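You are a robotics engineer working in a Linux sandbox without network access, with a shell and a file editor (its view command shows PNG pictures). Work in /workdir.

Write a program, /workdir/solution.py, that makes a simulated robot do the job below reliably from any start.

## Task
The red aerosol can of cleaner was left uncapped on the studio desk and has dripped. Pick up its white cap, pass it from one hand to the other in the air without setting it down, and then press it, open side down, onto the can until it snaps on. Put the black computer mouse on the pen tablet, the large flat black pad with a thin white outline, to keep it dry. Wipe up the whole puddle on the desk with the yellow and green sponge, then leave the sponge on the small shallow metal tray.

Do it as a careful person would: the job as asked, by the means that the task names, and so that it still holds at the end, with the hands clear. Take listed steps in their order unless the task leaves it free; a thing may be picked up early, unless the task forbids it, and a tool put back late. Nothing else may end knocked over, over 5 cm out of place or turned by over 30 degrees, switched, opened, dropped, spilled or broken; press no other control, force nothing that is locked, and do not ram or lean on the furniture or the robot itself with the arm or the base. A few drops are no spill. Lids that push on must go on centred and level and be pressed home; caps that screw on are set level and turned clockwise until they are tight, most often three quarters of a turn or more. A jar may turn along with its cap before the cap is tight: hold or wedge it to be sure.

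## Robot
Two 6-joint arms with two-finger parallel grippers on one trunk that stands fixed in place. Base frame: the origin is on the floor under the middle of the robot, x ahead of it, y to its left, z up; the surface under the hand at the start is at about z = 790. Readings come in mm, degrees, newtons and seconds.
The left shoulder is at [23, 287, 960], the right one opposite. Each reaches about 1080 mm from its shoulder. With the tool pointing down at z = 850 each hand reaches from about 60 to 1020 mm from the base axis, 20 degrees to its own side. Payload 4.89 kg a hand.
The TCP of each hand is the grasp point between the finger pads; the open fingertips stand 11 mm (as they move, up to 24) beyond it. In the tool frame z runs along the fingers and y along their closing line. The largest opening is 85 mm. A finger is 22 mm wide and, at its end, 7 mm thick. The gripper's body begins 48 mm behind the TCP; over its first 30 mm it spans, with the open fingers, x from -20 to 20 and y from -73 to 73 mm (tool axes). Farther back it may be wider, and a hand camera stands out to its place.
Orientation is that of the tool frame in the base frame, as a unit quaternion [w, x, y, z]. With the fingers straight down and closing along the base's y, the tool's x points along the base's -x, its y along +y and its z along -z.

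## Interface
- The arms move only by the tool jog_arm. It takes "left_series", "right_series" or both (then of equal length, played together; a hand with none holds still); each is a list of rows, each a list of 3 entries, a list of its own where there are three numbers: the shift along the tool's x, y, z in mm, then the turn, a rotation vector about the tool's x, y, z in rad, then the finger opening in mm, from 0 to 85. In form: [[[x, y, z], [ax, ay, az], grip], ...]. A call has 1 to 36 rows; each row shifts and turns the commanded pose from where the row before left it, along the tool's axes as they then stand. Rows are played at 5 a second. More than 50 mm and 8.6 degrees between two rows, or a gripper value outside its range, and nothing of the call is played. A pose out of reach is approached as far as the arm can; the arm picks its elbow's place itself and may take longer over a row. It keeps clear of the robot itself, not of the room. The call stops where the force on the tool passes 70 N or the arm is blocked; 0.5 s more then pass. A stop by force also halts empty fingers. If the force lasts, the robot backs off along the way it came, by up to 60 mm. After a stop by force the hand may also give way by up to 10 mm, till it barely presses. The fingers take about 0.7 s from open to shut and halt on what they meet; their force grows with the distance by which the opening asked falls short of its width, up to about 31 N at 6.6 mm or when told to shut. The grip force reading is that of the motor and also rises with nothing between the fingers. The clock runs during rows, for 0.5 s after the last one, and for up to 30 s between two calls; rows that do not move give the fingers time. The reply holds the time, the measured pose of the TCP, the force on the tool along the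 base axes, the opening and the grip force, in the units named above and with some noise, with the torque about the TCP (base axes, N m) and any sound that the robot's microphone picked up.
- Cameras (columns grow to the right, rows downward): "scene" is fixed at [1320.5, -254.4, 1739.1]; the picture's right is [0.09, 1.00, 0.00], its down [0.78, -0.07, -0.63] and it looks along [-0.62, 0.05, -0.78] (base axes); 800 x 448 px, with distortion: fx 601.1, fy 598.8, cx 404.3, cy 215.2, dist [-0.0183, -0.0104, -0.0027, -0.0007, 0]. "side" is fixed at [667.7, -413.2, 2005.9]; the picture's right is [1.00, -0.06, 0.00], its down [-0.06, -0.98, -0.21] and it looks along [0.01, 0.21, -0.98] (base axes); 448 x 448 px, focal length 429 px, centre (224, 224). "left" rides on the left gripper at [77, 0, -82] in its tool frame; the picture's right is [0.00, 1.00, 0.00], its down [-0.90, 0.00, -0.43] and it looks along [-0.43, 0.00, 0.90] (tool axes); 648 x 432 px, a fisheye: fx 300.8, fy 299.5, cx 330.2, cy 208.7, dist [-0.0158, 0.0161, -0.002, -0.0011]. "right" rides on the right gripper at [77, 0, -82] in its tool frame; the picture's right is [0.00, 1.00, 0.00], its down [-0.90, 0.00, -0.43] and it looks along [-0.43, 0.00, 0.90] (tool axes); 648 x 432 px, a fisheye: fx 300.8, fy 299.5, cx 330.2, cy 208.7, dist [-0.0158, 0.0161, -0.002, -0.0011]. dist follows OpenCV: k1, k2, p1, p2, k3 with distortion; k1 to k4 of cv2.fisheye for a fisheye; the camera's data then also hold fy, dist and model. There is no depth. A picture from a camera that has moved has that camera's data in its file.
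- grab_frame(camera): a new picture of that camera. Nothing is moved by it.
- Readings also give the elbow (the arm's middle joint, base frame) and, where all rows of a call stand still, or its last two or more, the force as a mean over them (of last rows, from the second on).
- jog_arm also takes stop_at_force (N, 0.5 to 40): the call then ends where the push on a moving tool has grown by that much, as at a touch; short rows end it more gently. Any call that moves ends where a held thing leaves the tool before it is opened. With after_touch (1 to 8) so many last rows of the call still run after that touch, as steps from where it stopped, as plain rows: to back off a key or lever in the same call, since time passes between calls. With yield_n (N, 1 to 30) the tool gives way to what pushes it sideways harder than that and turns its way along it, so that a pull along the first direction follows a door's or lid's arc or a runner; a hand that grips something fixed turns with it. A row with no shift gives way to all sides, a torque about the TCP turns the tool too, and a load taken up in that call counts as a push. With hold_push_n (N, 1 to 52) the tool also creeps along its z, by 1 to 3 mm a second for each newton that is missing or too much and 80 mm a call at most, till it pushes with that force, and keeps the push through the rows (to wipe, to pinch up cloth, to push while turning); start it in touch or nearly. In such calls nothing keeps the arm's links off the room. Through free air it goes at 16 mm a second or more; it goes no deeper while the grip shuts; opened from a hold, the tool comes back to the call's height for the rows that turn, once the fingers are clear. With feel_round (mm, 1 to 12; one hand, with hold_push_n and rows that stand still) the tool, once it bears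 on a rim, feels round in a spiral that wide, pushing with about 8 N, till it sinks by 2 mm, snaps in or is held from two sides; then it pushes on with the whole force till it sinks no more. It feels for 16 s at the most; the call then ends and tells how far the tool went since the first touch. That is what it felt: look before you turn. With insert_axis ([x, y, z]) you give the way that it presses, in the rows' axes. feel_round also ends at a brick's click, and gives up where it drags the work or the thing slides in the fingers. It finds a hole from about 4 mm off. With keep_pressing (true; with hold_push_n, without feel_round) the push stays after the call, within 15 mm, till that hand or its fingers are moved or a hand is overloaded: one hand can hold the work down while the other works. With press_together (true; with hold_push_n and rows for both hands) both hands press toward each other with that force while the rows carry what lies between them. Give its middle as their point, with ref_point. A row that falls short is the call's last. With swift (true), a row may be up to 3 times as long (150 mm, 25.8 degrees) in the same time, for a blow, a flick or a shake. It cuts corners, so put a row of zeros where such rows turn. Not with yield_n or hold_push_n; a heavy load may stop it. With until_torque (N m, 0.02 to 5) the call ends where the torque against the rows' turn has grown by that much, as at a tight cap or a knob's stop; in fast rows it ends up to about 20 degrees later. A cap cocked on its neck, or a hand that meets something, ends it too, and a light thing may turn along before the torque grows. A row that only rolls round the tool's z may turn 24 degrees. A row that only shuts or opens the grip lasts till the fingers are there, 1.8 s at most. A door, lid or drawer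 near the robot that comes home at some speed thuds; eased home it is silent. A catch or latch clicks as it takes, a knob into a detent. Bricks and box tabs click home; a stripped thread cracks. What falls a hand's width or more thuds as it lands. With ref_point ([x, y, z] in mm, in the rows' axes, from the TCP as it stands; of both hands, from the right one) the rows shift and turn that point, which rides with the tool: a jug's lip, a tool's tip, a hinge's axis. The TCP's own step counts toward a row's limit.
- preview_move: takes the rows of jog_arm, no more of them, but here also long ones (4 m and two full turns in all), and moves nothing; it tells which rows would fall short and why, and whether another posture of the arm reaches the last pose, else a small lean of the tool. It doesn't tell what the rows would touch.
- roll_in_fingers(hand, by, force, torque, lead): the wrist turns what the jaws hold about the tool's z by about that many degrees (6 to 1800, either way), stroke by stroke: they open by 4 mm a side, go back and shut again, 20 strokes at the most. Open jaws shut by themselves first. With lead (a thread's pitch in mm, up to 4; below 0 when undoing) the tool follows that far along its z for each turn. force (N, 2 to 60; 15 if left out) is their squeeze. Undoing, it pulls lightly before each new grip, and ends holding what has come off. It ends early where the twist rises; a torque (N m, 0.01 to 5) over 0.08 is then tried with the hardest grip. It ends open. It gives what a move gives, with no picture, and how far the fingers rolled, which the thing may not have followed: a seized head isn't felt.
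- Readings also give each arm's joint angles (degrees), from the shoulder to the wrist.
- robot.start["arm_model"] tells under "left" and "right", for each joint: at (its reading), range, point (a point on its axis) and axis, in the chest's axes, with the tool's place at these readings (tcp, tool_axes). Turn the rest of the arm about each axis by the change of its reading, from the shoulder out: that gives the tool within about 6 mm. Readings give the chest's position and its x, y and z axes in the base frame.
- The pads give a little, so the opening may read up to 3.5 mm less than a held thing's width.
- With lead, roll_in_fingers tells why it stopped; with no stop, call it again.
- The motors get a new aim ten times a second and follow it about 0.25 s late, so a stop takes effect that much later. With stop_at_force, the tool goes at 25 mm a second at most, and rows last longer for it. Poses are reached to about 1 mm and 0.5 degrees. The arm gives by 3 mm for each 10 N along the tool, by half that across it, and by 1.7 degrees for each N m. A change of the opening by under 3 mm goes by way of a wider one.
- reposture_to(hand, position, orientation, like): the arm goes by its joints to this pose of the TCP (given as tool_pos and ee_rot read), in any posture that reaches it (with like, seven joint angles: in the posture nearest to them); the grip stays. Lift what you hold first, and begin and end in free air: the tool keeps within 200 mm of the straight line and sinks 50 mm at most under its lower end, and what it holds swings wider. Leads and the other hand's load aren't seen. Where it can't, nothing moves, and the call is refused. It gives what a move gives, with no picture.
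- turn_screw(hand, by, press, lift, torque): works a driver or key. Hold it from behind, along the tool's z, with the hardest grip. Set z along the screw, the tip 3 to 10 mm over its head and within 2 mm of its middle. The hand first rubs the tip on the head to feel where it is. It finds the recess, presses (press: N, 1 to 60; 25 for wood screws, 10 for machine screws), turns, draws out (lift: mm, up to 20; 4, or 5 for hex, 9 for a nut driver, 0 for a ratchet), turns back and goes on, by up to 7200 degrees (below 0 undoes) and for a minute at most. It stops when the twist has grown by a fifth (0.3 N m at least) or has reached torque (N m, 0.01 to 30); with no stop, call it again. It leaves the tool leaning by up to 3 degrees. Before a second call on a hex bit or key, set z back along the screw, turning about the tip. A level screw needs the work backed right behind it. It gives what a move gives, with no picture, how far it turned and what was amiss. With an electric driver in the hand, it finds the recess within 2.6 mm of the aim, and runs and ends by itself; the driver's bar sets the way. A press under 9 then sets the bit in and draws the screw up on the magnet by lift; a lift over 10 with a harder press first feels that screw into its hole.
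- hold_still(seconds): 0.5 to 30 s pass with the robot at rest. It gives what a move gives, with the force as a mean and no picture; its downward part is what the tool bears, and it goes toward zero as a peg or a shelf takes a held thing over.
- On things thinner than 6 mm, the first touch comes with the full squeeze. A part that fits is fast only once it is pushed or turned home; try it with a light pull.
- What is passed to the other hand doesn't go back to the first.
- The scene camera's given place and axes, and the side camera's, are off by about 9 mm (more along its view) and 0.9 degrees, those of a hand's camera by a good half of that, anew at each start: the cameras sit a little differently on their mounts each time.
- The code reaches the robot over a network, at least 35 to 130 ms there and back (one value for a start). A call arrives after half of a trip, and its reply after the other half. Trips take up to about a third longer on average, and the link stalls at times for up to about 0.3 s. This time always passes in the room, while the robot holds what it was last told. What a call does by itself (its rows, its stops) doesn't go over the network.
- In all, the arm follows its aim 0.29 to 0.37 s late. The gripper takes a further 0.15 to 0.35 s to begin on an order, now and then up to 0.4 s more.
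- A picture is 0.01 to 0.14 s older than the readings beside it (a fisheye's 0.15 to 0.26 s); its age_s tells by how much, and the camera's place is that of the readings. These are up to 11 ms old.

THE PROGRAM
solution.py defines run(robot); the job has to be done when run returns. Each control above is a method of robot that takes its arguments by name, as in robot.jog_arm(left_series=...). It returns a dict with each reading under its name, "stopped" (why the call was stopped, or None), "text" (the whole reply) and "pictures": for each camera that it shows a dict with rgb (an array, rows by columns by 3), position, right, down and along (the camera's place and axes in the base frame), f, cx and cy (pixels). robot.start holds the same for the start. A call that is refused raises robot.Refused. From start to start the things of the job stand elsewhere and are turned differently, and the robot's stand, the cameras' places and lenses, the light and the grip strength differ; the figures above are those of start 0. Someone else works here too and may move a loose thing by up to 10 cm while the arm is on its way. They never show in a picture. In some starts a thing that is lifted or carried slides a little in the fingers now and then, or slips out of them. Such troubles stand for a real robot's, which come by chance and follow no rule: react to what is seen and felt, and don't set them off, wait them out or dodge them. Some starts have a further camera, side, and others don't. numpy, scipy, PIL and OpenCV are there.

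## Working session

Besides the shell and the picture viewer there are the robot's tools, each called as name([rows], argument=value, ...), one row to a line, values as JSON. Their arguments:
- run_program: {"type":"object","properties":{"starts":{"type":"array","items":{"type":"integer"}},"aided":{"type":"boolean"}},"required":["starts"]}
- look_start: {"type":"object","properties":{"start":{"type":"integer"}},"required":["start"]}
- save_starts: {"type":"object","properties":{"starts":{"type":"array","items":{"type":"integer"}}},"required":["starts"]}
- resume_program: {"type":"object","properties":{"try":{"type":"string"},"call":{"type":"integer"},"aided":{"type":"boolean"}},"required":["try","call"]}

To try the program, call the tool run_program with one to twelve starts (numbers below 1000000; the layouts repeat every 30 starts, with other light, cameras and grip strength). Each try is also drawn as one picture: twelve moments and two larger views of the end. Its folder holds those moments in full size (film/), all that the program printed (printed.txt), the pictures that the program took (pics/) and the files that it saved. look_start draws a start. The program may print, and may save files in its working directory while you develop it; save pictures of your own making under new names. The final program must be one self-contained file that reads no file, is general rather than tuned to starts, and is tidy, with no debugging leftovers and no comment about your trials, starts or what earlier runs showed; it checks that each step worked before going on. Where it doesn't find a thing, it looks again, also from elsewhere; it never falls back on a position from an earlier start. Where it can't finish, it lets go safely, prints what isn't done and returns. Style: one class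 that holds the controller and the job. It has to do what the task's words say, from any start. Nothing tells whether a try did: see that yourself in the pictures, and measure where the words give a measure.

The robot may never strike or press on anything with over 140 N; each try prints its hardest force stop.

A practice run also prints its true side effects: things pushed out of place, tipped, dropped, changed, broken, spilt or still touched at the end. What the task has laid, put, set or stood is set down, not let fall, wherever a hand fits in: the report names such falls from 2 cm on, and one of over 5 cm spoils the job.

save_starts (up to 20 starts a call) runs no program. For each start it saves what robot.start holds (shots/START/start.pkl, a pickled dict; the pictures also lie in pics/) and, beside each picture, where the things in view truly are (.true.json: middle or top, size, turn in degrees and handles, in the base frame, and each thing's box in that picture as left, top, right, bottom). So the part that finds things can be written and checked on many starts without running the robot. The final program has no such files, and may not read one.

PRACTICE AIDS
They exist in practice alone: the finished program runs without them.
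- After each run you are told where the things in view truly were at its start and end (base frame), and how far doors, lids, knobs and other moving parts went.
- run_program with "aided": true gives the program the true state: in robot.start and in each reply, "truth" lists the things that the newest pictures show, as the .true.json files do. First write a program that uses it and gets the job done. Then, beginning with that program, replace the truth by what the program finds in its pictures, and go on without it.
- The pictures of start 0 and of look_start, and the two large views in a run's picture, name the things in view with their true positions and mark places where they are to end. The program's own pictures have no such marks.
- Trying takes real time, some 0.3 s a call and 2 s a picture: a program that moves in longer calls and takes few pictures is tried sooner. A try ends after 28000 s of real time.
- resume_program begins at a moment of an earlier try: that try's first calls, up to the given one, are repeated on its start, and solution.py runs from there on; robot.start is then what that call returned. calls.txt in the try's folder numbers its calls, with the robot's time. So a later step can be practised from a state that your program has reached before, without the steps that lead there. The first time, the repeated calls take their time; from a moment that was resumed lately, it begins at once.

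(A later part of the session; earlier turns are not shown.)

run_program(starts=[63,64,66,68,70,71,72,73,75,78], aided=true)

```text
start 63: the program ran to its end; ended at 370 s after 136 calls; force stops 0; side effects: none; picture: runs/019_start63/film.png
truly, at the start (base frame, mm): lid middle [680.0, -80.0, 816.0], turned -90.0 degrees; oven cleaner can middle [780.0, -83.0, 887.0], turned -129.0 degrees; computer mouse middle [653.0, 225.0, 811.0], turned 63.0 degrees; pen tablet middle [840.0, -390.0, 794.0], turned -87.0 degrees; bench sponge middle [820.0, 60.0, 806.0]; parts tray middle [606.0, -406.0, 797.0], turned -84.0 degrees; stage piano c sharp five key middle [577.0, 174.0, 736.0], turned to -0.0 degrees (shut 0.0, open 3.0); stage piano a sharp four key middle [577.0, 216.0, 736.0], turned to -0.0 degrees (shut 0.0, open 3.0); stage piano d sharp five key middle [577.0, 146.0, 736.0], turned to -0.0 degrees (shut 0.0, open 3.0); stage piano g sharp four key middle [577.0, 243.0, 736.0], turned to -0.0 degrees (shut 0.0, open 3.0); stage piano c five key middle [541.0, 186.0, 728.0], turned to -0.0 degrees (shut 0.0, open 3.0); stage piano d five key middle [542.0, 160.0, 728.0], turned to -0.0 degrees (shut 0.0, open 3.0); stage piano b four key middle [540.0, 205.0, 728.0], turned to -0.0 degrees (shut 0.0, open 3.0); stage piano f sharp five key middle [577.0, 104.0, 736.0], turned to -0.0 degrees (shut 0.0, open 3.0); stage piano e five key middle [541.0, 134.0, 728.0], turned to -0.0 degrees (shut 0.0, open 3.0); stage piano a four key middle [540.0, 230.0, 728.0], turned to -0.0 degrees (shut 0.0, open 3.0)
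truly, at the end (base frame, mm): lid middle [776.0, -82.0, 980.0], turned -122.0 degrees; oven cleaner can middle [776.0, -82.0, 887.0], turned -129.0 degrees; computer mouse middle [850.0, -390.0, 819.0], turned 61.0 degrees; pen tablet middle [840.0, -390.0, 794.0], turned -87.0 degrees; bench sponge middle [605.0, -407.0, 820.0]; parts tray middle [606.0, -406.0, 797.0], turned -84.0 degrees; stage piano g three key middle [540.0, 420.0, 728.0], turned to -0.0 degrees (shut 0.0, open 3.0); stage piano f three key middle [540.0, 446.0, 728.0], turned to -0.0 degrees (shut 0.0, open 3.0); stage piano a three key middle [540.0, 395.0, 728.0], turned to -0.0 degrees (shut 0.0, open 3.0); stage piano e three key middle [541.0, 465.0, 728.0], turned to -0.0 degrees (shut 0.0, open 3.0); stage piano f sharp three key middle [577.0, 434.0, 736.0], turned to -0.0 degrees (shut 0.0, open 3.0); stage piano g sharp three key middle [577.0, 408.0, 736.0], turned to -0.0 degrees (shut 0.0, open 3.0); stage piano b three key middle [540.0, 370.0, 728.0], turned to -0.0 degrees (shut 0.0, open 3.0); stage piano d three key middle [542.0, 490.0, 728.0], turned to -0.0 degrees (shut 0.0, open 3.0); stage piano d sharp three key middle [577.0, 476.0, 736.0], turned to -0.0 degrees (shut 0.0, open 3.0); stage piano a sharp three key middle [577.0, 381.0, 736.0], turned to -0.0 degrees (shut 0.0, open 3.0)
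truly, parts that move: stage piano c sharp five key turns from 0 (shut) to 3 (open) degrees: -0 at the start, -0 to -0 on the way, -0 at the end; stage piano a sharp four key turns from 0 (shut) to 3 (open) degrees: -0 at the start, -0 to -0 on the way, -0 at the end; stage piano d sharp five key turns from 0 (shut) to 3 (open) degrees: -0 at the start, -0 to -0 on the way, -0 at the end; stage piano g sharp four key turns from 0 (shut) to 3 (open) degrees: -0 at the start, -0 to -0 on the way, -0 at the end; stage piano c five key turns from 0 (shut) to 3 (open) degrees: -0 at the start, -0 to -0 on the way, -0 at the end; stage piano d five key turns from 0 (shut) to 3 (open) degrees: -0 at the start, -0 to -0 on the way, -0 at the end; stage piano b four key turns from 0 (shut) to 3 (open) degrees: -0 at the start, -0 to -0 on the way, -0 at the end; stage piano f sharp five key turns from 0 (shut) to 3 (open) degrees: -0 at the start, -0 to -0 on the way, -0 at the end
The job is done.

start 64: the program ran to its end; ended at 403 s after 139 calls; force stops 0; side effects: none; picture: runs/019_start64/film.png
truly, at the start (base frame, mm): lid middle [580.0, -80.0, 816.0], turned -90.0 degrees; oven cleaner can middle [718.0, -56.0, 887.0], turned 8.0 degrees; computer mouse middle [544.0, 224.0, 811.0], turned 39.0 degrees; pen tablet middle [740.0, -390.0, 794.0], turned -87.0 degrees; bench sponge middle [701.0, 96.0, 806.0]; parts tray middle [509.0, -255.0, 797.0], turned 113.0 degrees; stage piano a sharp seven key middle [477.0, -279.0, 736.0], turned to -0.0 degrees (shut 0.0, open 3.0)
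truly, at the end (base frame, mm): lid middle [717.0, -57.0, 980.0], turned -95.0 degrees; oven cleaner can middle [717.0, -57.0, 887.0], turned 8.0 degrees; computer mouse middle [749.0, -389.0, 819.0], turned -64.0 degrees; pen tablet middle [740.0, -390.0, 794.0], turned -87.0 degrees; bench sponge middle [510.0, -254.0, 820.0]; parts tray middle [509.0, -255.0, 797.0], turned 113.0 degrees; stage piano f sharp three key middle [477.0, 434.0, 736.0], turned to -0.0 degrees (shut 0.0, open 3.0); stage piano g sharp three key middle [477.0, 408.0, 736.0], turned to -0.0 degrees (shut 0.0, open 3.0); wrist rest middle [615.0, 580.0, 798.0], turned -89.0 degrees; stage piano d sharp three key middle [477.0, 476.0, 736.0], turned to -0.0 degrees (shut 0.0, open 3.0); stage piano a sharp three key middle [477.0, 381.0, 736.0], turned to -0.0 degrees (shut 0.0, open 3.0); stage piano c sharp three key middle [477.0, 504.0, 736.0], turned to -0.0 degrees (shut 0.0, open 3.0); stage piano g three key middle [440.0, 420.0, 728.0], turned to -0.0 degrees (shut 0.0, open 3.0); stage piano f three key middle [440.0, 446.0, 728.0], turned to -0.0 degrees (shut 0.0, open 3.0); stage piano e three key middle [441.0, 465.0, 728.0], turned to -0.0 degrees (shut 0.0, open 3.0); stage piano a three key middle [440.0, 395.0, 728.0], turned to -0.0 degrees (shut 0.0, open 3.0)
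truly, parts that move: stage piano a sharp seven key turns from 0 (shut) to 3 (open) degrees: -0 at the start, -0 to -0 on the way, -0 at the end; clip launcher track one pan knob turns from 0 (shut) to 270 (open) degrees: 135 at the start, 135 to 135 on the way, 135 at the end; clip launcher track two pan knob turns from 0 (shut) to 270 (open) degrees: 135 at the start, 135 to 135 on the way, 135 at the end; clip launcher track three pan knob turns from 0 (shut) to 270 (open) degrees: 135 at the start, 135 to 135 on the way, 135 at the end; clip launcher track four pan knob turns from 0 (shut) to 270 (open) degrees: 135 at the start, 135 to 135 on the way, 135 at the end; workstation c seven key turns from 0 (shut) to 3 (open) degrees: -0 at the start, -0 to -0 on the way, -0 at the end; workstation b six key turns from 0 (shut) to 3 (open) degrees: -0 at the start, -0 to -0 on the way, -0 at the end; clip launcher track five pan knob turns from 0 (shut) to 270 (open) degrees: 135 at the start, 135 to 135 on the way, 135 at the end
The job is done.

start 66: the program ran to its end; ended at 342 s after 121 calls; force stops 0; side effects: none; picture: runs/019_start66/film.png
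truly, at the start (base frame, mm): lid middle [580.0, -80.0, 816.0], turned -90.0 degrees; oven cleaner can middle [716.0, -114.0, 887.0], turned 103.0 degrees; computer mouse middle [693.0, 261.0, 811.0], turned -100.0 degrees; pen tablet middle [740.0, -390.0, 794.0], turned -87.0 degrees; bench sponge middle [720.0, 32.0, 806.0]; parts tray middle [546.0, -305.0, 797.0], turned -45.0 degrees; clip launcher track four pan knob middle [901.0, -318.0, 839.0], turned to 135.0 degrees (shut 0.0, open 270.0); stage piano c sharp five key middle [477.0, 174.0, 736.0], turned to -0.0 degrees (shut 0.0, open 3.0); stage piano d sharp five key middle [477.0, 146.0, 736.0], turned to -0.0 degrees (shut 0.0, open 3.0); clip launcher track five pan knob middle [902.0, -350.0, 839.0], turned to 135.0 degrees (shut 0.0, open 270.0); clip launcher track three pan knob middle [899.0, -286.0, 839.0], turned to 135.0 degrees (shut 0.0, open 270.0); clip launcher track six pan knob middle [904.0, -382.0, 839.0], turned to 135.0 degrees (shut 0.0, open 270.0); stage piano a sharp four key middle [477.0, 216.0, 736.0], turned to -0.0 degrees (shut 0.0, open 3.0); stage piano f sharp five key middle [477.0, 104.0, 736.0], turned to -0.0 degrees (shut 0.0, open 3.0); clip launcher track two pan knob middle [897.0, -254.0, 839.0], turned to 135.0 degrees (shut 0.0, open 270.0); stage piano g sharp four key middle [477.0, 243.0, 736.0], turned to -0.0 degrees (shut 0.0, open 3.0)
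truly, at the end (base frame, mm): lid middle [716.0, -114.0, 980.0], turned -92.0 degrees; oven cleaner can middle [716.0, -114.0, 887.0], turned 103.0 degrees; computer mouse middle [752.0, -389.0, 819.0], turned -89.0 degrees; pen tablet middle [740.0, -390.0, 794.0], turned -87.0 degrees; bench sponge middle [547.0, -304.0, 820.0]; parts tray middle [546.0, -305.0, 797.0], turned -45.0 degrees; stage piano f sharp three key middle [477.0, 434.0, 736.0], turned to -0.0 degrees (shut 0.0, open 3.0); stage piano g sharp three key middle [477.0, 408.0, 736.0], turned to -0.0 degrees (shut 0.0, open 3.0); wrist rest middle [615.0, 580.0, 798.0], turned -89.0 degrees; stage piano d sharp three key middle [477.0, 476.0, 736.0], turned to -0.0 degrees (shut 0.0, open 3.0); stage piano a sharp three key middle [477.0, 381.0, 736.0], turned to -0.0 degrees (shut 0.0, open 3.0); stage piano c sharp three key middle [477.0, 504.0, 736.0], turned to -0.0 degrees (shut 0.0, open 3.0); stage piano g three key middle [440.0, 420.0, 728.0], turned to -0.0 degrees (shut 0.0, open 3.0); stage piano f three key middle [440.0, 446.0, 728.0], turned to -0.0 degrees (shut 0.0, open 3.0); stage piano e three key middle [441.0, 465.0, 728.0], turned to -0.0 degrees (shut 0.0, open 3.0); stage piano a three key middle [440.0, 395.0, 728.0], turned to -0.0 degrees (shut 0.0, open 3.0)
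truly, parts that move: clip launcher track four pan knob turns from 0 (shut) to 270 (open) degrees: 135 at the start, 135 to 135 on the way, 135 at the end; stage piano c sharp five key turns from 0 (shut) to 3 (open) degrees: -0 at the start, -0 to -0 on the way, -0 at the end; stage piano d sharp five key turns from 0 (shut) to 3 (open) degrees: -0 at the start, -0 to -0 on the way, -0 at the end; clip launcher track five pan knob turns from 0 (shut) to 270 (open) degrees: 135 at the start, 135 to 135 on the way, 135 at the end; clip launcher track three pan knob turns from 0 (shut) to 270 (open) degrees: 135 at the start, 135 to 135 on the way, 135 at the end; clip launcher track six pan knob turns from 0 (shut) to 270 (open) degrees: 135 at the start, 135 to 135 on the way, 135 at the end; stage piano a sharp four key turns from 0 (shut) to 3 (open) degrees: -0 at the start, -0 to -0 on the way, -0 at the end; stage piano f sharp five key turns from 0 (shut) to 3 (open) degrees: -0 at the start, -0 to -0 on the way, -0 at the end
The job is done.

start 68: the program ran to its end; ended at 392 s after 143 calls; force stops 0; side effects: none; picture: runs/019_start68/film.png
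truly, at the start (base frame, mm): lid middle [530.0, -80.0, 816.0], turned -90.0 degrees; oven cleaner can middle [632.0, -109.0, 887.0], turned 6.0 degrees; computer mouse middle [566.0, 268.0, 811.0], turned -135.0 degrees; pen tablet middle [690.0, -390.0, 794.0], turned -87.0 degrees; bench sponge middle [684.0, 89.0, 806.0]; parts tray middle [469.0, -415.0, 797.0], turned -11.0 degrees; workstation a five key middle [827.0, 105.0, 854.0], turned to -0.0 degrees (shut 0.0, open 3.0); workstation g five key middle [827.0, 130.0, 854.0], turned to -0.0 degrees (shut 0.0, open 3.0); workstation b five key middle [828.0, 80.0, 854.0], turned to -0.0 degrees (shut 0.0, open 3.0); workstation f five key middle [828.0, 155.0, 854.0], turned to -0.0 degrees (shut 0.0, open 3.0); workstation c six key middle [829.0, 61.0, 854.0], turned to -0.0 degrees (shut 0.0, open 3.0); workstation e five key middle [829.0, 174.0, 854.0], turned to -0.0 degrees (shut 0.0, open 3.0); workstation d six key middle [829.0, 36.0, 854.0], turned to -0.0 degrees (shut 0.0, open 3.0); workstation d five key middle [829.0, 200.0, 854.0], turned to -0.0 degrees (shut 0.0, open 3.0); workstation e six key middle [829.0, 10.0, 854.0], turned to -0.0 degrees (shut 0.0, open 3.0); workstation c five key middle [829.0, 226.0, 854.0], turned to -0.0 degrees (shut 0.0, open 3.0)
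truly, at the end (base frame, mm): lid middle [629.0, -109.0, 980.0], turned -98.0 degrees; oven cleaner can middle [629.0, -109.0, 887.0], turned 6.0 degrees; computer mouse middle [703.0, -388.0, 819.0], turned 120.0 degrees; pen tablet middle [690.0, -390.0, 794.0], turned -87.0 degrees; bench sponge middle [469.0, -415.0, 820.0]; parts tray middle [469.0, -415.0, 797.0], turned -11.0 degrees; wrist rest middle [565.0, 580.0, 798.0], turned -89.0 degrees; stage piano f sharp three key middle [427.0, 434.0, 736.0], turned to -0.0 degrees (shut 0.0, open 3.0); stage piano g sharp three key middle [427.0, 408.0, 736.0], turned to -0.0 degrees (shut 0.0, open 3.0); stage piano d sharp three key middle [427.0, 476.0, 736.0], turned to -0.0 degrees (shut 0.0, open 3.0); stage piano a sharp three key middle [427.0, 381.0, 736.0], turned to -0.0 degrees (shut 0.0, open 3.0); stage piano c sharp three key middle [427.0, 504.0, 736.0], turned to -0.0 degrees (shut 0.0, open 3.0); stage piano c sharp four key middle [427.0, 339.0, 736.0], turned to -0.0 degrees (shut 0.0, open 3.0); stage piano g three key middle [390.0, 420.0, 728.0], turned to -0.0 degrees (shut 0.0, open 3.0); stage piano f three key middle [390.0, 446.0, 728.0], turned to -0.0 degrees (shut 0.0, open 3.0); stage piano e three key middle [391.0, 465.0, 728.0], turned to -0.0 degrees (shut 0.0, open 3.0)
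truly, parts that move: workstation a five key turns from 0 (shut) to 3 (open) degrees: -0 at the start, -0 to -0 on the way, -0 at the end; workstation g five key turns from 0 (shut) to 3 (open) degrees: -0 at the start, -0 to -0 on the way, -0 at the end; workstation b five key turns from 0 (shut) to 3 (open) degrees: -0 at the start, -0 to -0 on the way, -0 at the end; workstation f five key turns from 0 (shut) to 3 (open) degrees: -0 at the start, -0 to -0 on the way, -0 at the end; workstation c six key turns from 0 (shut) to 3 (open) degrees: -0 at the start, -0 to -0 on the way, -0 at the end; workstation e five key turns from 0 (shut) to 3 (open) degrees: -0 at the start, -0 to -0 on the way, -0 at the end; workstation d six key turns from 0 (shut) to 3 (open) degrees: -0 at the start, -0 to -0 on the way, -0 at the end; workstation d five key turns from 0 (shut) to 3 (open) degrees: -0 at the start, -0 to -0 on the way, -0 at the end
The job is done.

start 70: the program ran to its end; ended at 403 s after 141 calls; force stops 0; side effects: none; picture: runs/019_start70/film.png
truly, at the start (base frame, mm): lid middle [530.0, -80.0, 816.0], turned -90.0 degrees; oven cleaner can middle [617.0, -72.0, 887.0], turned 6.0 degrees; computer mouse middle [472.0, 273.0, 811.0], turned 87.0 degrees; pen tablet middle [690.0, -390.0, 794.0], turned -87.0 degrees; bench sponge middle [662.0, 21.0, 806.0]; parts tray middle [504.0, -225.0, 797.0], turned -5.0 degrees; workstation g five key middle [827.0, 130.0, 854.0], turned to -0.0 degrees (shut 0.0, open 3.0); workstation a five key middle [827.0, 105.0, 854.0], turned to -0.0 degrees (shut 0.0, open 3.0); workstation f five key middle [828.0, 155.0, 854.0], turned to -0.0 degrees (shut 0.0, open 3.0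); workstation b five key middle [828.0, 80.0, 854.0], turned to -0.0 degrees (shut 0.0, open 3.0); workstation e five key middle [829.0, 174.0, 854.0], turned to -0.0 degrees (shut 0.0, open 3.0); workstation c six key middle [829.0, 61.0, 854.0], turned to -0.0 degrees (shut 0.0, open 3.0); workstation d five key middle [829.0, 200.0, 854.0], turned to -0.0 degrees (shut 0.0, open 3.0); workstation d six key middle [829.0, 36.0, 854.0], turned to -0.0 degrees (shut 0.0, open 3.0); workstation c five key middle [829.0, 226.0, 854.0], turned to -0.0 degrees (shut 0.0, open 3.0); stage piano d sharp five key middle [427.0, 146.0, 736.0], turned to -0.0 degrees (shut 0.0, open 3.0)
truly, at the end (base frame, mm): lid middle [616.0, -70.0, 980.0], turned -135.0 degrees; oven cleaner can middle [616.0, -70.0, 887.0], turned 6.0 degrees; computer mouse middle [700.0, -388.0, 819.0], turned 92.0 degrees; pen tablet middle [690.0, -390.0, 794.0], turned -87.0 degrees; bench sponge middle [503.0, -226.0, 820.0]; parts tray middle [504.0, -225.0, 797.0], turned -5.0 degrees; wrist rest middle [565.0, 580.0, 798.0], turned -89.0 degrees; stage piano f sharp three key middle [427.0, 434.0, 736.0], turned to -0.0 degrees (shut 0.0, open 3.0); stage piano g sharp three key middle [427.0, 408.0, 736.0], turned to -0.0 degrees (shut 0.0, open 3.0); stage piano d sharp three key middle [427.0, 476.0, 736.0], turned to -0.0 degrees (shut 0.0, open 3.0); stage piano a sharp three key middle [427.0, 381.0, 736.0], turned to -0.0 degrees (shut 0.0, open 3.0); stage piano c sharp three key middle [427.0, 504.0, 736.0], turned to -0.0 degrees (shut 0.0, open 3.0); stage piano c sharp four key middle [427.0, 339.0, 736.0], turned to -0.0 degrees (shut 0.0, open 3.0); stage piano g three key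 middle [390.0, 420.0, 728.0], turned to -0.0 degrees (shut 0.0, open 3.0); stage piano f three key middle [390.0, 446.0, 728.0], turned to -0.0 degrees (shut 0.0, open 3.0); stage piano e three key middle [391.0, 465.0, 728.0], turned to -0.0 degrees (shut 0.0, open 3.0)
truly, parts that move: workstation g five key turns from 0 (shut) to 3 (open) degrees: -0 at the start, -0 to -0 on the way, -0 at the end; workstation a five key turns from 0 (shut) to 3 (open) degrees: -0 at the start, -0 to -0 on the way, -0 at the end; workstation f five key turns from 0 (shut) to 3 (open) degrees: -0 at the start, -0 to -0 on the way, -0 at the end; workstation b five key turns from 0 (shut) to 3 (open) degrees: -0 at the start, -0 to -0 on the way, -0 at the end; workstation e five key turns from 0 (shut) to 3 (open) degrees: -0 at the start, -0 to -0 on the way, -0 at the end; workstation c six key turns from 0 (shut) to 3 (open) degrees: -0 at the start, -0 to -0 on the way, -0 at the end; workstation d five key turns from 0 (shut) to 3 (open) degrees: -0 at the start, -0 to -0 on the way, -0 at the end; workstation d six key turns from 0 (shut) to 3 (open) degrees: -0 at the start, -0 to -0 on the way, -0 at the end
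The job is done.

start 71: the program ran to its end; ended at 404 s after 135 calls; force stops 0; side effects: none; picture: runs/019_start71/film.png
truly, at the start (base frame, mm): lid middle [580.0, -80.0, 816.0], turned -90.0 degrees; oven cleaner can middle [689.0, -88.0, 887.0], turned -106.0 degrees; computer mouse middle [556.0, 278.0, 811.0], turned -101.0 degrees; pen tablet middle [740.0, -390.0, 794.0], turned -87.0 degrees; bench sponge middle [732.0, 98.0, 806.0]; parts tray middle [496.0, -329.0, 797.0], turned -90.0 degrees; stage piano c sharp five key middle [477.0, 174.0, 736.0], turned to -0.0 degrees (shut 0.0, open 3.0); stage piano d sharp five key middle [477.0, 146.0, 736.0], turned to -0.0 degrees (shut 0.0, open 3.0); stage piano a sharp four key middle [477.0, 216.0, 736.0], turned to -0.0 degrees (shut 0.0, open 3.0)
truly, at the end (base frame, mm): lid middle [690.0, -90.0, 980.0], turned -110.0 degrees; oven cleaner can middle [690.0, -90.0, 887.0], turned -107.0 degrees; computer mouse middle [751.0, -389.0, 819.0], turned -91.0 degrees; pen tablet middle [740.0, -390.0, 794.0], turned -87.0 degrees; bench sponge middle [496.0, -322.0, 820.0]; parts tray middle [496.0, -329.0, 797.0], turned -90.0 degrees; stage piano f sharp three key middle [477.0, 434.0, 736.0], turned to -0.0 degrees (shut 0.0, open 3.0); stage piano g sharp three key middle [477.0, 408.0, 736.0], turned to -0.0 degrees (shut 0.0, open 3.0); wrist rest middle [615.0, 580.0, 798.0], turned -89.0 degrees; stage piano d sharp three key middle [477.0, 476.0, 736.0], turned to -0.0 degrees (shut 0.0, open 3.0); stage piano a sharp three key middle [477.0, 381.0, 736.0], turned to -0.0 degrees (shut 0.0, open 3.0); stage piano c sharp three key middle [477.0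, 504.0, 736.0], turned to -0.0 degrees (shut 0.0, open 3.0); stage piano g three key middle [440.0, 420.0, 728.0], turned to -0.0 degrees (shut 0.0, open 3.0); stage piano f three key middle [440.0, 446.0, 728.0], turned to -0.0 degrees (shut 0.0, open 3.0); stage piano e three key middle [441.0, 465.0, 728.0], turned to -0.0 degrees (shut 0.0, open 3.0); stage piano a three key middle [440.0, 395.0, 728.0], turned to -0.0 degrees (shut 0.0, open 3.0)
truly, parts that move: stage piano c sharp five key turns from 0 (shut) to 3 (open) degrees: -0 at the start, -0 to -0 on the way, -0 at the end; stage piano d sharp five key turns from 0 (shut) to 3 (open) degrees: -0 at the start, -0 to -0 on the way, -0 at the end; stage piano a sharp four key turns from 0 (shut) to 3 (open) degrees: -0 at the start, -0 to -0 on the way, -0 at the end; clip launcher track one pan knob turns from 0 (shut) to 270 (open) degrees: 135 at the start, 135 to 135 on the way, 135 at the end; clip launcher track two pan knob turns from 0 (shut) to 270 (open) degrees: 135 at the start, 135 to 135 on the way, 135 at the end; clip launcher track three pan knob turns from 0 (shut) to 270 (open) degrees: 135 at the start, 135 to 135 on the way, 135 at the end; clip launcher track four pan knob turns from 0 (shut) to 270 (open) degrees: 135 at the start, 135 to 135 on the way, 135 at the end; workstation c seven key turns from 0 (shut) to 3 (open) degrees: -0 at the start, -0 to -0 on the way, -0 at the end
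The job is done.

start 72: the program ran to its end; ended at 369 s after 127 calls; force stops 0; side effects: none; picture: runs/019_start72/film.png
truly, at the start (base frame, mm): lid middle [580.0, -80.0, 816.0], turned -90.0 degrees; oven cleaner can middle [732.0, -131.0, 887.0], turned 146.0 degrees; computer mouse middle [554.0, 248.0, 811.0], turned 31.0 degrees; pen tablet middle [654.0, -595.0, 794.0], turned -78.0 degrees; bench sponge middle [707.0, 86.0, 806.0]; parts tray middle [547.0, -278.0, 797.0], turned -95.0 degrees; stage piano d sharp five key middle [477.0, 146.0, 736.0], turned to -0.0 degrees (shut 0.0, open 3.0); stage piano c sharp five key middle [477.0, 174.0, 736.0], turned to -0.0 degrees (shut 0.0, open 3.0); stage piano f sharp five key middle [477.0, 104.0, 736.0], turned to -0.0 degrees (shut 0.0, open 3.0); stage piano a sharp four key middle [477.0, 216.0, 736.0], turned to -0.0 degrees (shut 0.0, open 3.0); stage piano g sharp five key middle [477.0, 78.0, 736.0], turned to -0.0 degrees (shut 0.0, open 3.0); stage piano g sharp four key middle [477.0, 243.0, 736.0], turned to -0.0 degrees (shut 0.0, open 3.0); stage piano a sharp five key middle [477.0, 51.0, 736.0], turned to -0.0 degrees (shut 0.0, open 3.0); stage piano d five key middle [442.0, 160.0, 728.0], turned to -0.0 degrees (shut 0.0, open 3.0); stage piano e five key middle [441.0, 134.0, 728.0], turned to -0.0 degrees (shut 0.0, open 3.0); stage piano f five key middle [440.0, 115.0, 728.0], turned to -0.0 degrees (shut 0.0, open 3.0)
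truly, at the end (base frame, mm): lid middle [731.0, -130.0, 980.0], turned -100.0 degrees; oven cleaner can middle [731.0, -130.0, 887.0], turned 145.0 degrees; computer mouse middle [666.0, -591.0, 819.0], turned 0.0 degrees; pen tablet middle [654.0, -595.0, 794.0], turned -79.0 degrees; bench sponge middle [546.0, -277.0, 820.0]; parts tray middle [547.0, -278.0, 797.0], turned -95.0 degrees; stage piano f sharp three key middle [477.0, 434.0, 736.0], turned to -0.0 degrees (shut 0.0, open 3.0); stage piano g sharp three key middle [477.0, 408.0, 736.0], turned to -0.0 degrees (shut 0.0, open 3.0); wrist rest middle [615.0, 580.0, 798.0], turned -89.0 degrees; stage piano d sharp three key middle [477.0, 477.0, 736.0], turned to -0.0 degrees (shut 0.0, open 3.0); stage piano a sharp three key middle [477.0, 381.0, 736.0], turned to -0.0 degrees (shut 0.0, open 3.0); stage piano c sharp three key middle [477.0, 504.0, 736.0], turned to -0.0 degrees (shut 0.0, open 3.0); stage piano g three key middle [439.0, 420.0, 728.0], turned to -0.0 degrees (shut 0.0, open 3.0); stage piano f three key middle [440.0, 446.0, 728.0], turned to -0.0 degrees (shut 0.0, open 3.0); stage piano e three key middle [441.0, 465.0, 728.0], turned to -0.0 degrees (shut 0.0, open 3.0); stage piano a three key middle [439.0, 395.0, 728.0], turned to -0.0 degrees (shut 0.0, open 3.0)
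truly, parts that move: stage piano d sharp five key turns from 0 (shut) to 3 (open) degrees: -0 at the start, -0 to -0 on the way, -0 at the end; stage piano c sharp five key turns from 0 (shut) to 3 (open) degrees: -0 at the start, -0 to -0 on the way, -0 at the end; stage piano f sharp five key turns from 0 (shut) to 3 (open) degrees: -0 at the start, -0 to -0 on the way, -0 at the end; stage piano a sharp four key turns from 0 (shut) to 3 (open) degrees: -0 at the start, -0 to -0 on the way, -0 at the end; stage piano g sharp five key turns from 0 (shut) to 3 (open) degrees: -0 at the start, -0 to -0 on the way, -0 at the end; stage piano g sharp four key turns from 0 (shut) to 3 (open) degrees: -0 at the start, -0 to -0 on the way, -0 at the end; stage piano a sharp five key turns from 0 (shut) to 3 (open) degrees: -0 at the start, -0 to -0 on the way, -0 at the end; stage piano d five key turns from 0 (shut) to 3 (open) degrees: -0 at the start, -0 to -0 on the way, -0 at the end
The job is done.

start 73: the program ran to its end; ended at 443 s after 156 calls; force stops 0; side effects: none; picture: runs/019_start73/film.png
truly, at the start (base frame, mm): lid middle [580.0, -80.0, 816.0], turned -90.0 degrees; oven cleaner can middle [696.0, -113.0, 887.0], turned -9.0 degrees; computer mouse middle [669.0, 266.0, 811.0], turned 108.0 degrees; pen tablet middle [740.0, -390.0, 794.0], turned -87.0 degrees; bench sponge middle [704.0, -14.0, 806.0]; parts tray middle [522.0, -317.0, 797.0], turned 166.0 degrees; stage piano a sharp seven key middle [477.0, -279.0, 736.0], turned to -0.0 degrees (shut 0.0, open 3.0); stage piano g sharp seven key middle [477.0, -253.0, 736.0], turned to -0.0 degrees (shut 0.0, open 3.0); stage piano f sharp seven key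 middle [477.0, -226.0, 736.0], turned to -0.0 degrees (shut 0.0, open 3.0); stage piano c eight key middle [450.0, -312.0, 728.0], turned to -0.0 degrees (shut 0.0, open 3.0); stage piano b seven key middle [440.0, -291.0, 728.0], turned to -0.0 degrees (shut 0.0, open 3.0); stage piano a seven key middle [439.0, -265.0, 728.0], turned to -0.0 degrees (shut 0.0, open 3.0); stage piano g seven key middle [439.0, -240.0, 728.0], turned to -0.0 degrees (shut 0.0, open 3.0); stage piano d sharp seven key middle [477.0, -184.0, 736.0], turned to -0.0 degrees (shut 0.0, open 3.0); stage piano f seven key middle [440.0, -215.0, 728.0], turned to -0.0 degrees (shut 0.0, open 3.0); stage piano e seven key middle [441.0, -196.0, 728.0], turned to -0.0 degrees (shut 0.0, open 3.0)
truly, at the end (base frame, mm): lid middle [696.0, -113.0, 980.0], turned -83.0 degrees; oven cleaner can middle [696.0, -113.0, 887.0], turned -9.0 degrees; computer mouse middle [750.0, -391.0, 819.0], turned 116.0 degrees; pen tablet middle [740.0, -390.0, 794.0], turned -87.0 degrees; bench sponge middle [522.0, -317.0, 820.0]; parts tray middle [522.0, -317.0, 797.0], turned 166.0 degrees; stage piano f sharp three key middle [477.0, 434.0, 736.0], turned to -0.0 degrees (shut 0.0, open 3.0); stage piano g sharp three key middle [477.0, 408.0, 736.0], turned to -0.0 degrees (shut 0.0, open 3.0); wrist rest middle [615.0, 580.0, 798.0], turned -89.0 degrees; stage piano d sharp three key middle [477.0, 477.0, 736.0], turned to -0.0 degrees (shut 0.0, open 3.0); stage piano a sharp three key middle [477.0, 381.0, 736.0], turned to -0.0 degrees (shut 0.0, open 3.0); stage piano g three key middle [439.0, 420.0, 728.0], turned to -0.0 degrees (shut 0.0, open 3.0); stage piano c sharp three key middle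 [477.0, 504.0, 736.0], turned to -0.0 degrees (shut 0.0, open 3.0); stage piano f three key middle [440.0, 446.0, 728.0], turned to -0.0 degrees (shut 0.0, open 3.0); stage piano e three key middle [441.0, 465.0, 728.0], turned to -0.0 degrees (shut 0.0, open 3.0); stage piano a three key middle [439.0, 395.0, 728.0], turned to -0.0 degrees (shut 0.0, open 3.0)
truly, parts that move: stage piano a sharp seven key turns from 0 (shut) to 3 (open) degrees: -0 at the start, -0 to -0 on the way, -0 at the end; stage piano g sharp seven key turns from 0 (shut) to 3 (open) degrees: -0 at the start, -0 to -0 on the way, -0 at the end; stage piano f sharp seven key turns from 0 (shut) to 3 (open) degrees: -0 at the start, -0 to -0 on the way, -0 at the end; stage piano c eight key turns from 0 (shut) to 3 (open) degrees: -0 at the start, -0 to -0 on the way, -0 at the end; stage piano b seven key turns from 0 (shut) to 3 (open) degrees: -0 at the start, -0 to -0 on the way, -0 at the end; stage piano a seven key turns from 0 (shut) to 3 (open) degrees: -0 at the start, -0 to -0 on the way, -0 at the end; stage piano g seven key turns from 0 (shut) to 3 (open) degrees: -0 at the start, -0 to -0 on the way, -0 at the end; stage piano d sharp seven key turns from 0 (shut) to 3 (open) degrees: -0 at the start, -0 to -0 on the way, -0 at the end
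The job is done.

start 75: the program ran to its end; ended at 335 s after 121 calls; force stops 0; side effects: none; picture: runs/019_start75/film.png
truly, at the start (base frame, mm): lid middle [630.0, -80.0, 816.0], turned -90.0 degrees; oven cleaner can middle [799.0, -111.0, 887.0], turned 9.0 degrees; computer mouse middle [719.0, 192.0, 811.0], turned -89.0 degrees; pen tablet middle [790.0, -390.0, 794.0], turned -87.0 degrees; bench sponge middle [787.0, 14.0, 806.0]; parts tray middle [575.0, -337.0, 797.0], turned -158.0 degrees; stage piano g sharp seven key middle [527.0, -253.0, 736.0], turned to -0.0 degrees (shut 0.0, open 3.0); stage piano f sharp seven key middle [527.0, -227.0, 736.0], turned to -0.0 degrees (shut 0.0, open 3.0); stage piano a sharp seven key middle [527.0, -279.0, 736.0], turned to -0.0 degrees (shut 0.0, open 3.0); stage piano d sharp seven key middle [527.0, -184.0, 736.0], turned to -0.0 degrees (shut 0.0, open 3.0); stage piano g seven key middle [489.0, -240.0, 728.0], turned to -0.0 degrees (shut 0.0, open 3.0); stage piano a seven key middle [489.0, -266.0, 728.0], turned to -0.0 degrees (shut 0.0, open 3.0); stage piano f seven key middle [490.0, -215.0, 728.0], turned to -0.0 degrees (shut 0.0, open 3.0); stage piano b seven key middle [490.0, -291.0, 728.0], turned to -0.0 degrees (shut 0.0, open 3.0); stage piano e seven key middle [491.0, -196.0, 728.0], turned to -0.0 degrees (shut 0.0, open 3.0); stage piano c eight key middle [500.0, -312.0, 728.0], turned to -0.0 degrees (shut 0.0, open 3.0)
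truly, at the end (base frame, mm): lid middle [797.0, -110.0, 980.0], turned -98.0 degrees; oven cleaner can middle [797.0, -110.0, 887.0], turned 8.0 degrees; computer mouse middle [799.0, -389.0, 819.0], turned -90.0 degrees; pen tablet middle [790.0, -390.0, 794.0], turned -87.0 degrees; bench sponge middle [575.0, -335.0, 820.0]; parts tray middle [575.0, -337.0, 797.0], turned -158.0 degrees; stage piano f sharp three key middle [527.0, 434.0, 736.0], turned to -0.0 degrees (shut 0.0, open 3.0); stage piano g sharp three key middle [527.0, 408.0, 736.0], turned to -0.0 degrees (shut 0.0, open 3.0); stage piano g three key middle [490.0, 420.0, 728.0], turned to -0.0 degrees (shut 0.0, open 3.0); stage piano f three key middle [490.0, 446.0, 728.0], turned to -0.0 degrees (shut 0.0, open 3.0); stage piano d sharp three key middle [527.0, 476.0, 736.0], turned to -0.0 degrees (shut 0.0, open 3.0); stage piano a sharp three key middle [527.0, 381.0, 736.0], turned to -0.0 degrees (shut 0.0, open 3.0); stage piano e three key middle [491.0, 465.0, 728.0], turned to -0.0 degrees (shut 0.0, open 3.0); stage piano a three key middle [490.0, 395.0, 728.0], turned to -0.0 degrees (shut 0.0, open 3.0); stage piano c sharp three key middle [527.0, 504.0, 736.0], turned to -0.0 degrees (shut 0.0, open 3.0); stage piano d three key middle [492.0, 490.0, 728.0], turned to -0.0 degrees (shut 0.0, open 3.0)
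truly, parts that move: stage piano g sharp seven key turns from 0 (shut) to 3 (open) degrees: -0 at the start, -0 to -0 on the way, -0 at the end; stage piano f sharp seven key turns from 0 (shut) to 3 (open) degrees: -0 at the start, -0 to -0 on the way, -0 at the end; stage piano a sharp seven key turns from 0 (shut) to 3 (open) degrees: -0 at the start, -0 to -0 on the way, -0 at the end; stage piano d sharp seven key turns from 0 (shut) to 3 (open) degrees: -0 at the start, -0 to -0 on the way, -0 at the end; stage piano g seven key turns from 0 (shut) to 3 (open) degrees: -0 at the start, -0 to -0 on the way, -0 at the end; stage piano a seven key turns from 0 (shut) to 3 (open) degrees: -0 at the start, -0 to -0 on the way, -0 at the end; stage piano f seven key turns from 0 (shut) to 3 (open) degrees: -0 at the start, -0 to -0 on the way, -0 at the end; stage piano b seven key turns from 0 (shut) to 3 (open) degrees: -0 at the start, -0 to -0 on the way, -0 at the end
The job is done.

start 78: the program ran to its end; ended at 408 s after 138 calls; force stops 0; side effects: none; picture: runs/019_start78/film.png
truly, at the start (base frame, mm): lid middle [580.0, -80.0, 816.0], turned -90.0 degrees; oven cleaner can middle [668.0, -99.0, 887.0], turned -169.0 degrees; computer mouse middle [656.0, 264.0, 811.0], turned 150.0 degrees; pen tablet middle [740.0, -390.0, 794.0], turned -87.0 degrees; bench sponge middle [706.0, 37.0, 806.0]; parts tray middle [500.0, -186.0, 797.0], turned 105.0 degrees
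truly, at the end (base frame, mm): lid middle [667.0, -100.0, 980.0], turned -97.0 degrees; oven cleaner can middle [667.0, -100.0, 887.0], turned -168.0 degrees; computer mouse middle [751.0, -389.0, 819.0], turned 119.0 degrees; pen tablet middle [740.0, -390.0, 794.0], turned -87.0 degrees; bench sponge middle [501.0, -185.0, 820.0]; parts tray middle [500.0, -186.0, 797.0], turned 105.0 degrees; stage piano f sharp three key middle [477.0, 434.0, 736.0], turned to -0.0 degrees (shut 0.0, open 3.0); stage piano g sharp three key middle [477.0, 408.0, 736.0], turned to -0.0 degrees (shut 0.0, open 3.0); wrist rest middle [615.0, 580.0, 798.0], turned -89.0 degrees; stage piano d sharp three key middle [477.0, 476.0, 736.0], turned to -0.0 degrees (shut 0.0, open 3.0); stage piano a sharp three key middle [477.0, 381.0, 736.0], turned to -0.0 degrees (shut 0.0, open 3.0); stage piano c sharp three key middle [477.0, 504.0, 736.0], turned to -0.0 degrees (shut 0.0, open 3.0); stage piano g three key middle [440.0, 420.0, 728.0], turned to -0.0 degrees (shut 0.0, open 3.0); stage piano f three key middle [440.0, 446.0, 728.0], turned to -0.0 degrees (shut 0.0, open 3.0); stage piano e three key middle [441.0, 465.0, 728.0], turned to -0.0 degrees (shut 0.0, open 3.0); stage piano a three key middle [440.0, 395.0, 728.0], turned to -0.0 degrees (shut 0.0, open 3.0)
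truly, parts that move: clip launcher track one pan knob turns from 0 (shut) to 270 (open) degrees: 135 at the start, 135 to 135 on the way, 135 at the end; clip launcher track two pan knob turns from 0 (shut) to 270 (open) degrees: 135 at the start, 135 to 135 on the way, 135 at the end; clip launcher track three pan knob turns from 0 (shut) to 270 (open) degrees: 135 at the start, 135 to 135 on the way, 135 at the end; clip launcher track four pan knob turns from 0 (shut) to 270 (open) degrees: 135 at the start, 135 to 135 on the way, 135 at the end; workstation c seven key turns from 0 (shut) to 3 (open) degrees: -0 at the start, -0 to -0 on the way, -0 at the end; workstation b six key turns from 0 (shut) to 3 (open) degrees: -0 at the start, -0 to -0 on the way, -0 at the end; clip launcher track five pan knob turns from 0 (shut) to 270 (open) degrees: 135 at the start, 135 to 135 on the way, 135 at the end; workstation a six key turns from 0 (shut) to 3 (open) degrees: -0 at the start, -0 to -0 on the way, -0 at the end
The job is done.
```

```bash
cd /workdir; for s in 63 64 66 68 70 71 72 73 75 78; do echo == $s; grep -v "   find\|is at \[\|stopped in row\|done:\|in hand 0.0\|  grip\|wiping\|real " runs/019_start$s/out.txt | cut -c1-130 | sed 's/  */ /g' | grep -v "is passed\|set down at" ; done
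```

```text
== 63
 71.0 c27 [13] cap in hand 0.62 [ 1.1 -0.7 -1.7 0. 2.6 -1.5]
 93.1 c39 [16] cap in hand 0.55 [-1.3 0.6 0.3 0. 2.2 0. ]
 104.4 c43 [16] press snap [-1.8 0.7 -1.1 -0.5 0.3 0.2] [-0.3, -0.4, 1.1]
 108.5 c47 [18] cap on can 0.62 [-1.7 -2.8 -2.6 0. 1.8 -0.1]
 108.5 c47 [18] the cap is not seen on the can
 121.7 c54 [21] cap on can 0.95 [-0. -0.2 -0.6 0. 0.5 0.2]
 132.9 c59 [23] the can is now at [ 802. -149.]
 288.1 c103 [34] 0 mm2 still wet, True
 366.1 c135 [41] check [ 604.3 -407.8 802.3 -83.8 0. 0. ]
== 64
 78.3 c28 [13] cap in hand 0.60 [-0.4 0.8 3.1 0. 1. 0.3]
 101.1 c40 [16] cap in hand 0.56 [0.1 2.6 3.7 0. 4.6 1.2]
 113.1 c44 [16] press snap [-0.2 0.1 0.3 0.2 0.4 -0.2] [2.4, 1.7, -0.1]
 117.4 c48 [18] cap on can 0.61 [-0.7 -0.2 -0.6 0. 3.6 0.9]
 117.4 c48 [18] the cap is not seen on the can
 182.7 c73 [28] cap on can 0.94 [-0.3 0. -1.7 0. 0.3 0.1]
 349.3 c122 [41] 0 mm2 still wet, True
 396.8 c138 [45] check [ 510.3 -252.4 800.2 -66.8 0. 0. ]
== 66
 72.1 c24 [12] cap in hand 0.59 [ 1.7 0.3 -1.5 0. 1.6 -0.8]
 94.5 c36 [15] cap in hand 0.53 [-0.4 1.5 0.1 0. 2.4 0.9]
 106.4 c40 [15] press snap [-0.4 -0.1 -0.1 0.2 0.1 0.1] [1.5, -0.4, 0.8]
 110.4 c44 [17] cap on can 0.62 [ 1.3 -3.4 -2. 0. 2.2 0.8]
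 110.4 c44 [17] the cap is not seen on the can
 125.8 c52 [20] cap on can 0.93 [ 0.1 -0.5 -1.4 0. 0.4 0.5]
 290.7 c104 [33] 0 mm2 still wet, True
 337.1 c120 [37] check [ 546. -303.6 799.9 -45.8 0. 0. ]
== 68
 76.3 c30 [13] cap in hand 0.60 [-1.2 -1.4 -0.3 0. 0.1 -1. ]
 100.6 c43 [16] cap in hand 0.71 [1.9 3.2 0.3 0. 1.4 0.4]
 112.0 c47 [16] press snap [-1.3 -1. -0.2 -0.1 0.2 -0.1] [1.3, 1.1, 0.4]
 116.1 c51 [18] cap on can 0.65 [-1.6 -1. -0.5 0. 0.9 -0.3]
 116.1 c51 [18] the cap is not seen on the can
 181.0 c74 [28] cap on can 0.93 [-0.1 -1. -1.2 0. 0.2 0.2]
 340.9 c125 [41] 0 mm2 still wet, True
 386.4 c142 [45] check [ 470.5 -414.2 801.3 -9.1 0. 0. ]
== 70
 78.7 c28 [13] cap in hand 0.49 [ 1. 0.4 -1.3 0. 1.8 0. ]
 98.6 c40 [16] cap in hand 0.62 [-1. 0.4 -1.1 0. 1.6 0.7]
 110.4 c44 [16] press snap [ 0. -1.1 -0.5 -0.2 0.4 -0.2] [-0.5, -1.0, 1.1]
 114.5 c48 [18] cap on can 0.57 [ 0.5 -0.1 -0.9 0. 2.4 -0.7]
 114.5 c48 [18] the cap is not seen on the can
 180.9 c71 [28] cap on can 0.93 [ 0.6 -1.2 -1.3 0. 0.9 0.2]
 353.4 c123 [41] 0 mm2 still wet, True
 397.7 c140 [45] check [ 501.9 -223.9 801.1 -4.6 0. 0. ]
== 71
 82.3 c24 [12] cap in hand 0.65 [ 0.3 0.8 0.5 0. -2.1 -0.2]
 110.0 c36 [15] cap in hand 0.63 [-0.7 4.1 1.7 0. 5.1 2.7]
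 121.7 c40 [15] press snap [-0. 0.1 1.2 -0.1 0.3 -0. ] [0.6, -0.4, 1.6]
 125.9 c44 [17] cap on can 0.69 [ 1. -1.8 -0.1 0. 0.1 0.2]
 125.9 c44 [17] the cap is not seen on the can
 189.0 c66 [27] cap on can 0.94 [ 0.7 -0.6 -1.1 0. 0.4 0.3]
 350.4 c118 [40] 0 mm2 still wet, True
 398.8 c134 [44] check [ 496.4 -322.3 803. -90.9 0. 0. ]
== 72
 83.4 c27 [13] cap in hand 0.65 [ 0.9 1.3 -0.2 0. 0.1 0.1]
 111.8 c39 [16] cap in hand 0.61 [ 0.3 3.8 -0.9 0. 3.8 1.7]
 123.7 c43 [16] press snap [-0.3 -0.1 -0. 0. 0.1 -0.1] [0.1, 0.1, 1.6]
 128.1 c47 [18] cap on can 0.68 [ 0.1 -1.9 -0.9 0. -0.4 -0.3]
 128.1 c47 [18] the cap is not seen on the can
 142.9 c54 [21] cap on can 0.96 [ 0.3 -1.9 -1.8 0. 0.6 0.1]
 175.1 c64 [25] the mouse is now at [619. 241.]
 316.4 c111 [36] 0 mm2 still wet, True
 362.7 c126 [40] check [ 545.8 -277. 801.6 85.4 0. 0. ]
== 73
 79.0 c28 [13] cap in hand 0.63 [-1.2 0.1 0.7 0. -0.1 0. ]
 104.3 c40 [16] cap in hand 0.59 [ 0.7 1.8 1.7 0. 1.2 -1.6]
 116.0 c44 [16] press snap [ 1. 0.1 0.2 -0.2 0.4 -0.2] [0.6, 0.5, -0.4]
 120.1 c48 [18] cap on can 0.66 [ 0.2 -0.5 0.1 0. 2.1 0.4]
 120.1 c48 [18] the cap is not seen on the can
 184.1 c72 [28] cap on can 0.94 [-0.6 0.8 -0.3 0. 1.2 0.2]
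 242.3 c89 [32] the mouse slipped out of the right hand
 249.0 c92 [33] the mouse is now at [572. 186.]
 390.0 c138 [45] 0 mm2 still wet, True
 436.8 c155 [49] check [ 522.9 -316.7 801.4 -14. 0. 0. ]
== 75
 79.2 c27 [13] cap in hand 0.60 [ 0.7 1.4 -0. 0. -0.6 2. ]
 101.5 c40 [16] cap in hand 0.67 [-0.1 0.8 -1.6 0. 1.1 0.3]
 114.1 c44 [16] press snap [-0.5 -0.7 -1. -0.2 0.2 -0. ] [0.7, 0.1, 0.6]
 118.4 c48 [18] cap on can 0.60 [-0.3 -1. -1.5 0. -1.3 -1.2]
 118.4 c48 [18] the cap is not seen on the can
 131.6 c55 [21] cap on can 0.93 [ 0.2 -0.9 -1. 0. 0.2 0.2]
 230.6 c88 [31] the can is now at [ 803. -124.]
 293.5 c106 [34] 0 mm2 still wet, True
 328.0 c120 [38] check [ 575.4 -334.6 801.2 22.9 0. 0. ]
== 78
 77.2 c27 [13] cap in hand 0.62 [ 1.5 1.1 -0.9 0. -0.1 0.7]
 104.8 c40 [16] cap in hand 0.62 [ 1.9 0.7 -0.1 0. 2.5 1. ]
 116.7 c44 [16] press snap [-0.9 -1.2 -0.8 0.1 0.3 -0. ] [1.1, 0.0, 0.9]
 120.8 c48 [18] cap on can 0.67 [-0.7 -0.5 -0.9 0. 3.3 0.6]
 120.8 c48 [18] the cap is not seen on the can
 187.5 c71 [28] cap on can 0.94 [ 0.2 -0.4 -0.9 0. 0.9 0.3]
 359.3 c121 [41] 0 mm2 still wet, True
 401.9 c137 [45] check [ 500.9 -186. 800.8 -74.4 0. 0. ]
```

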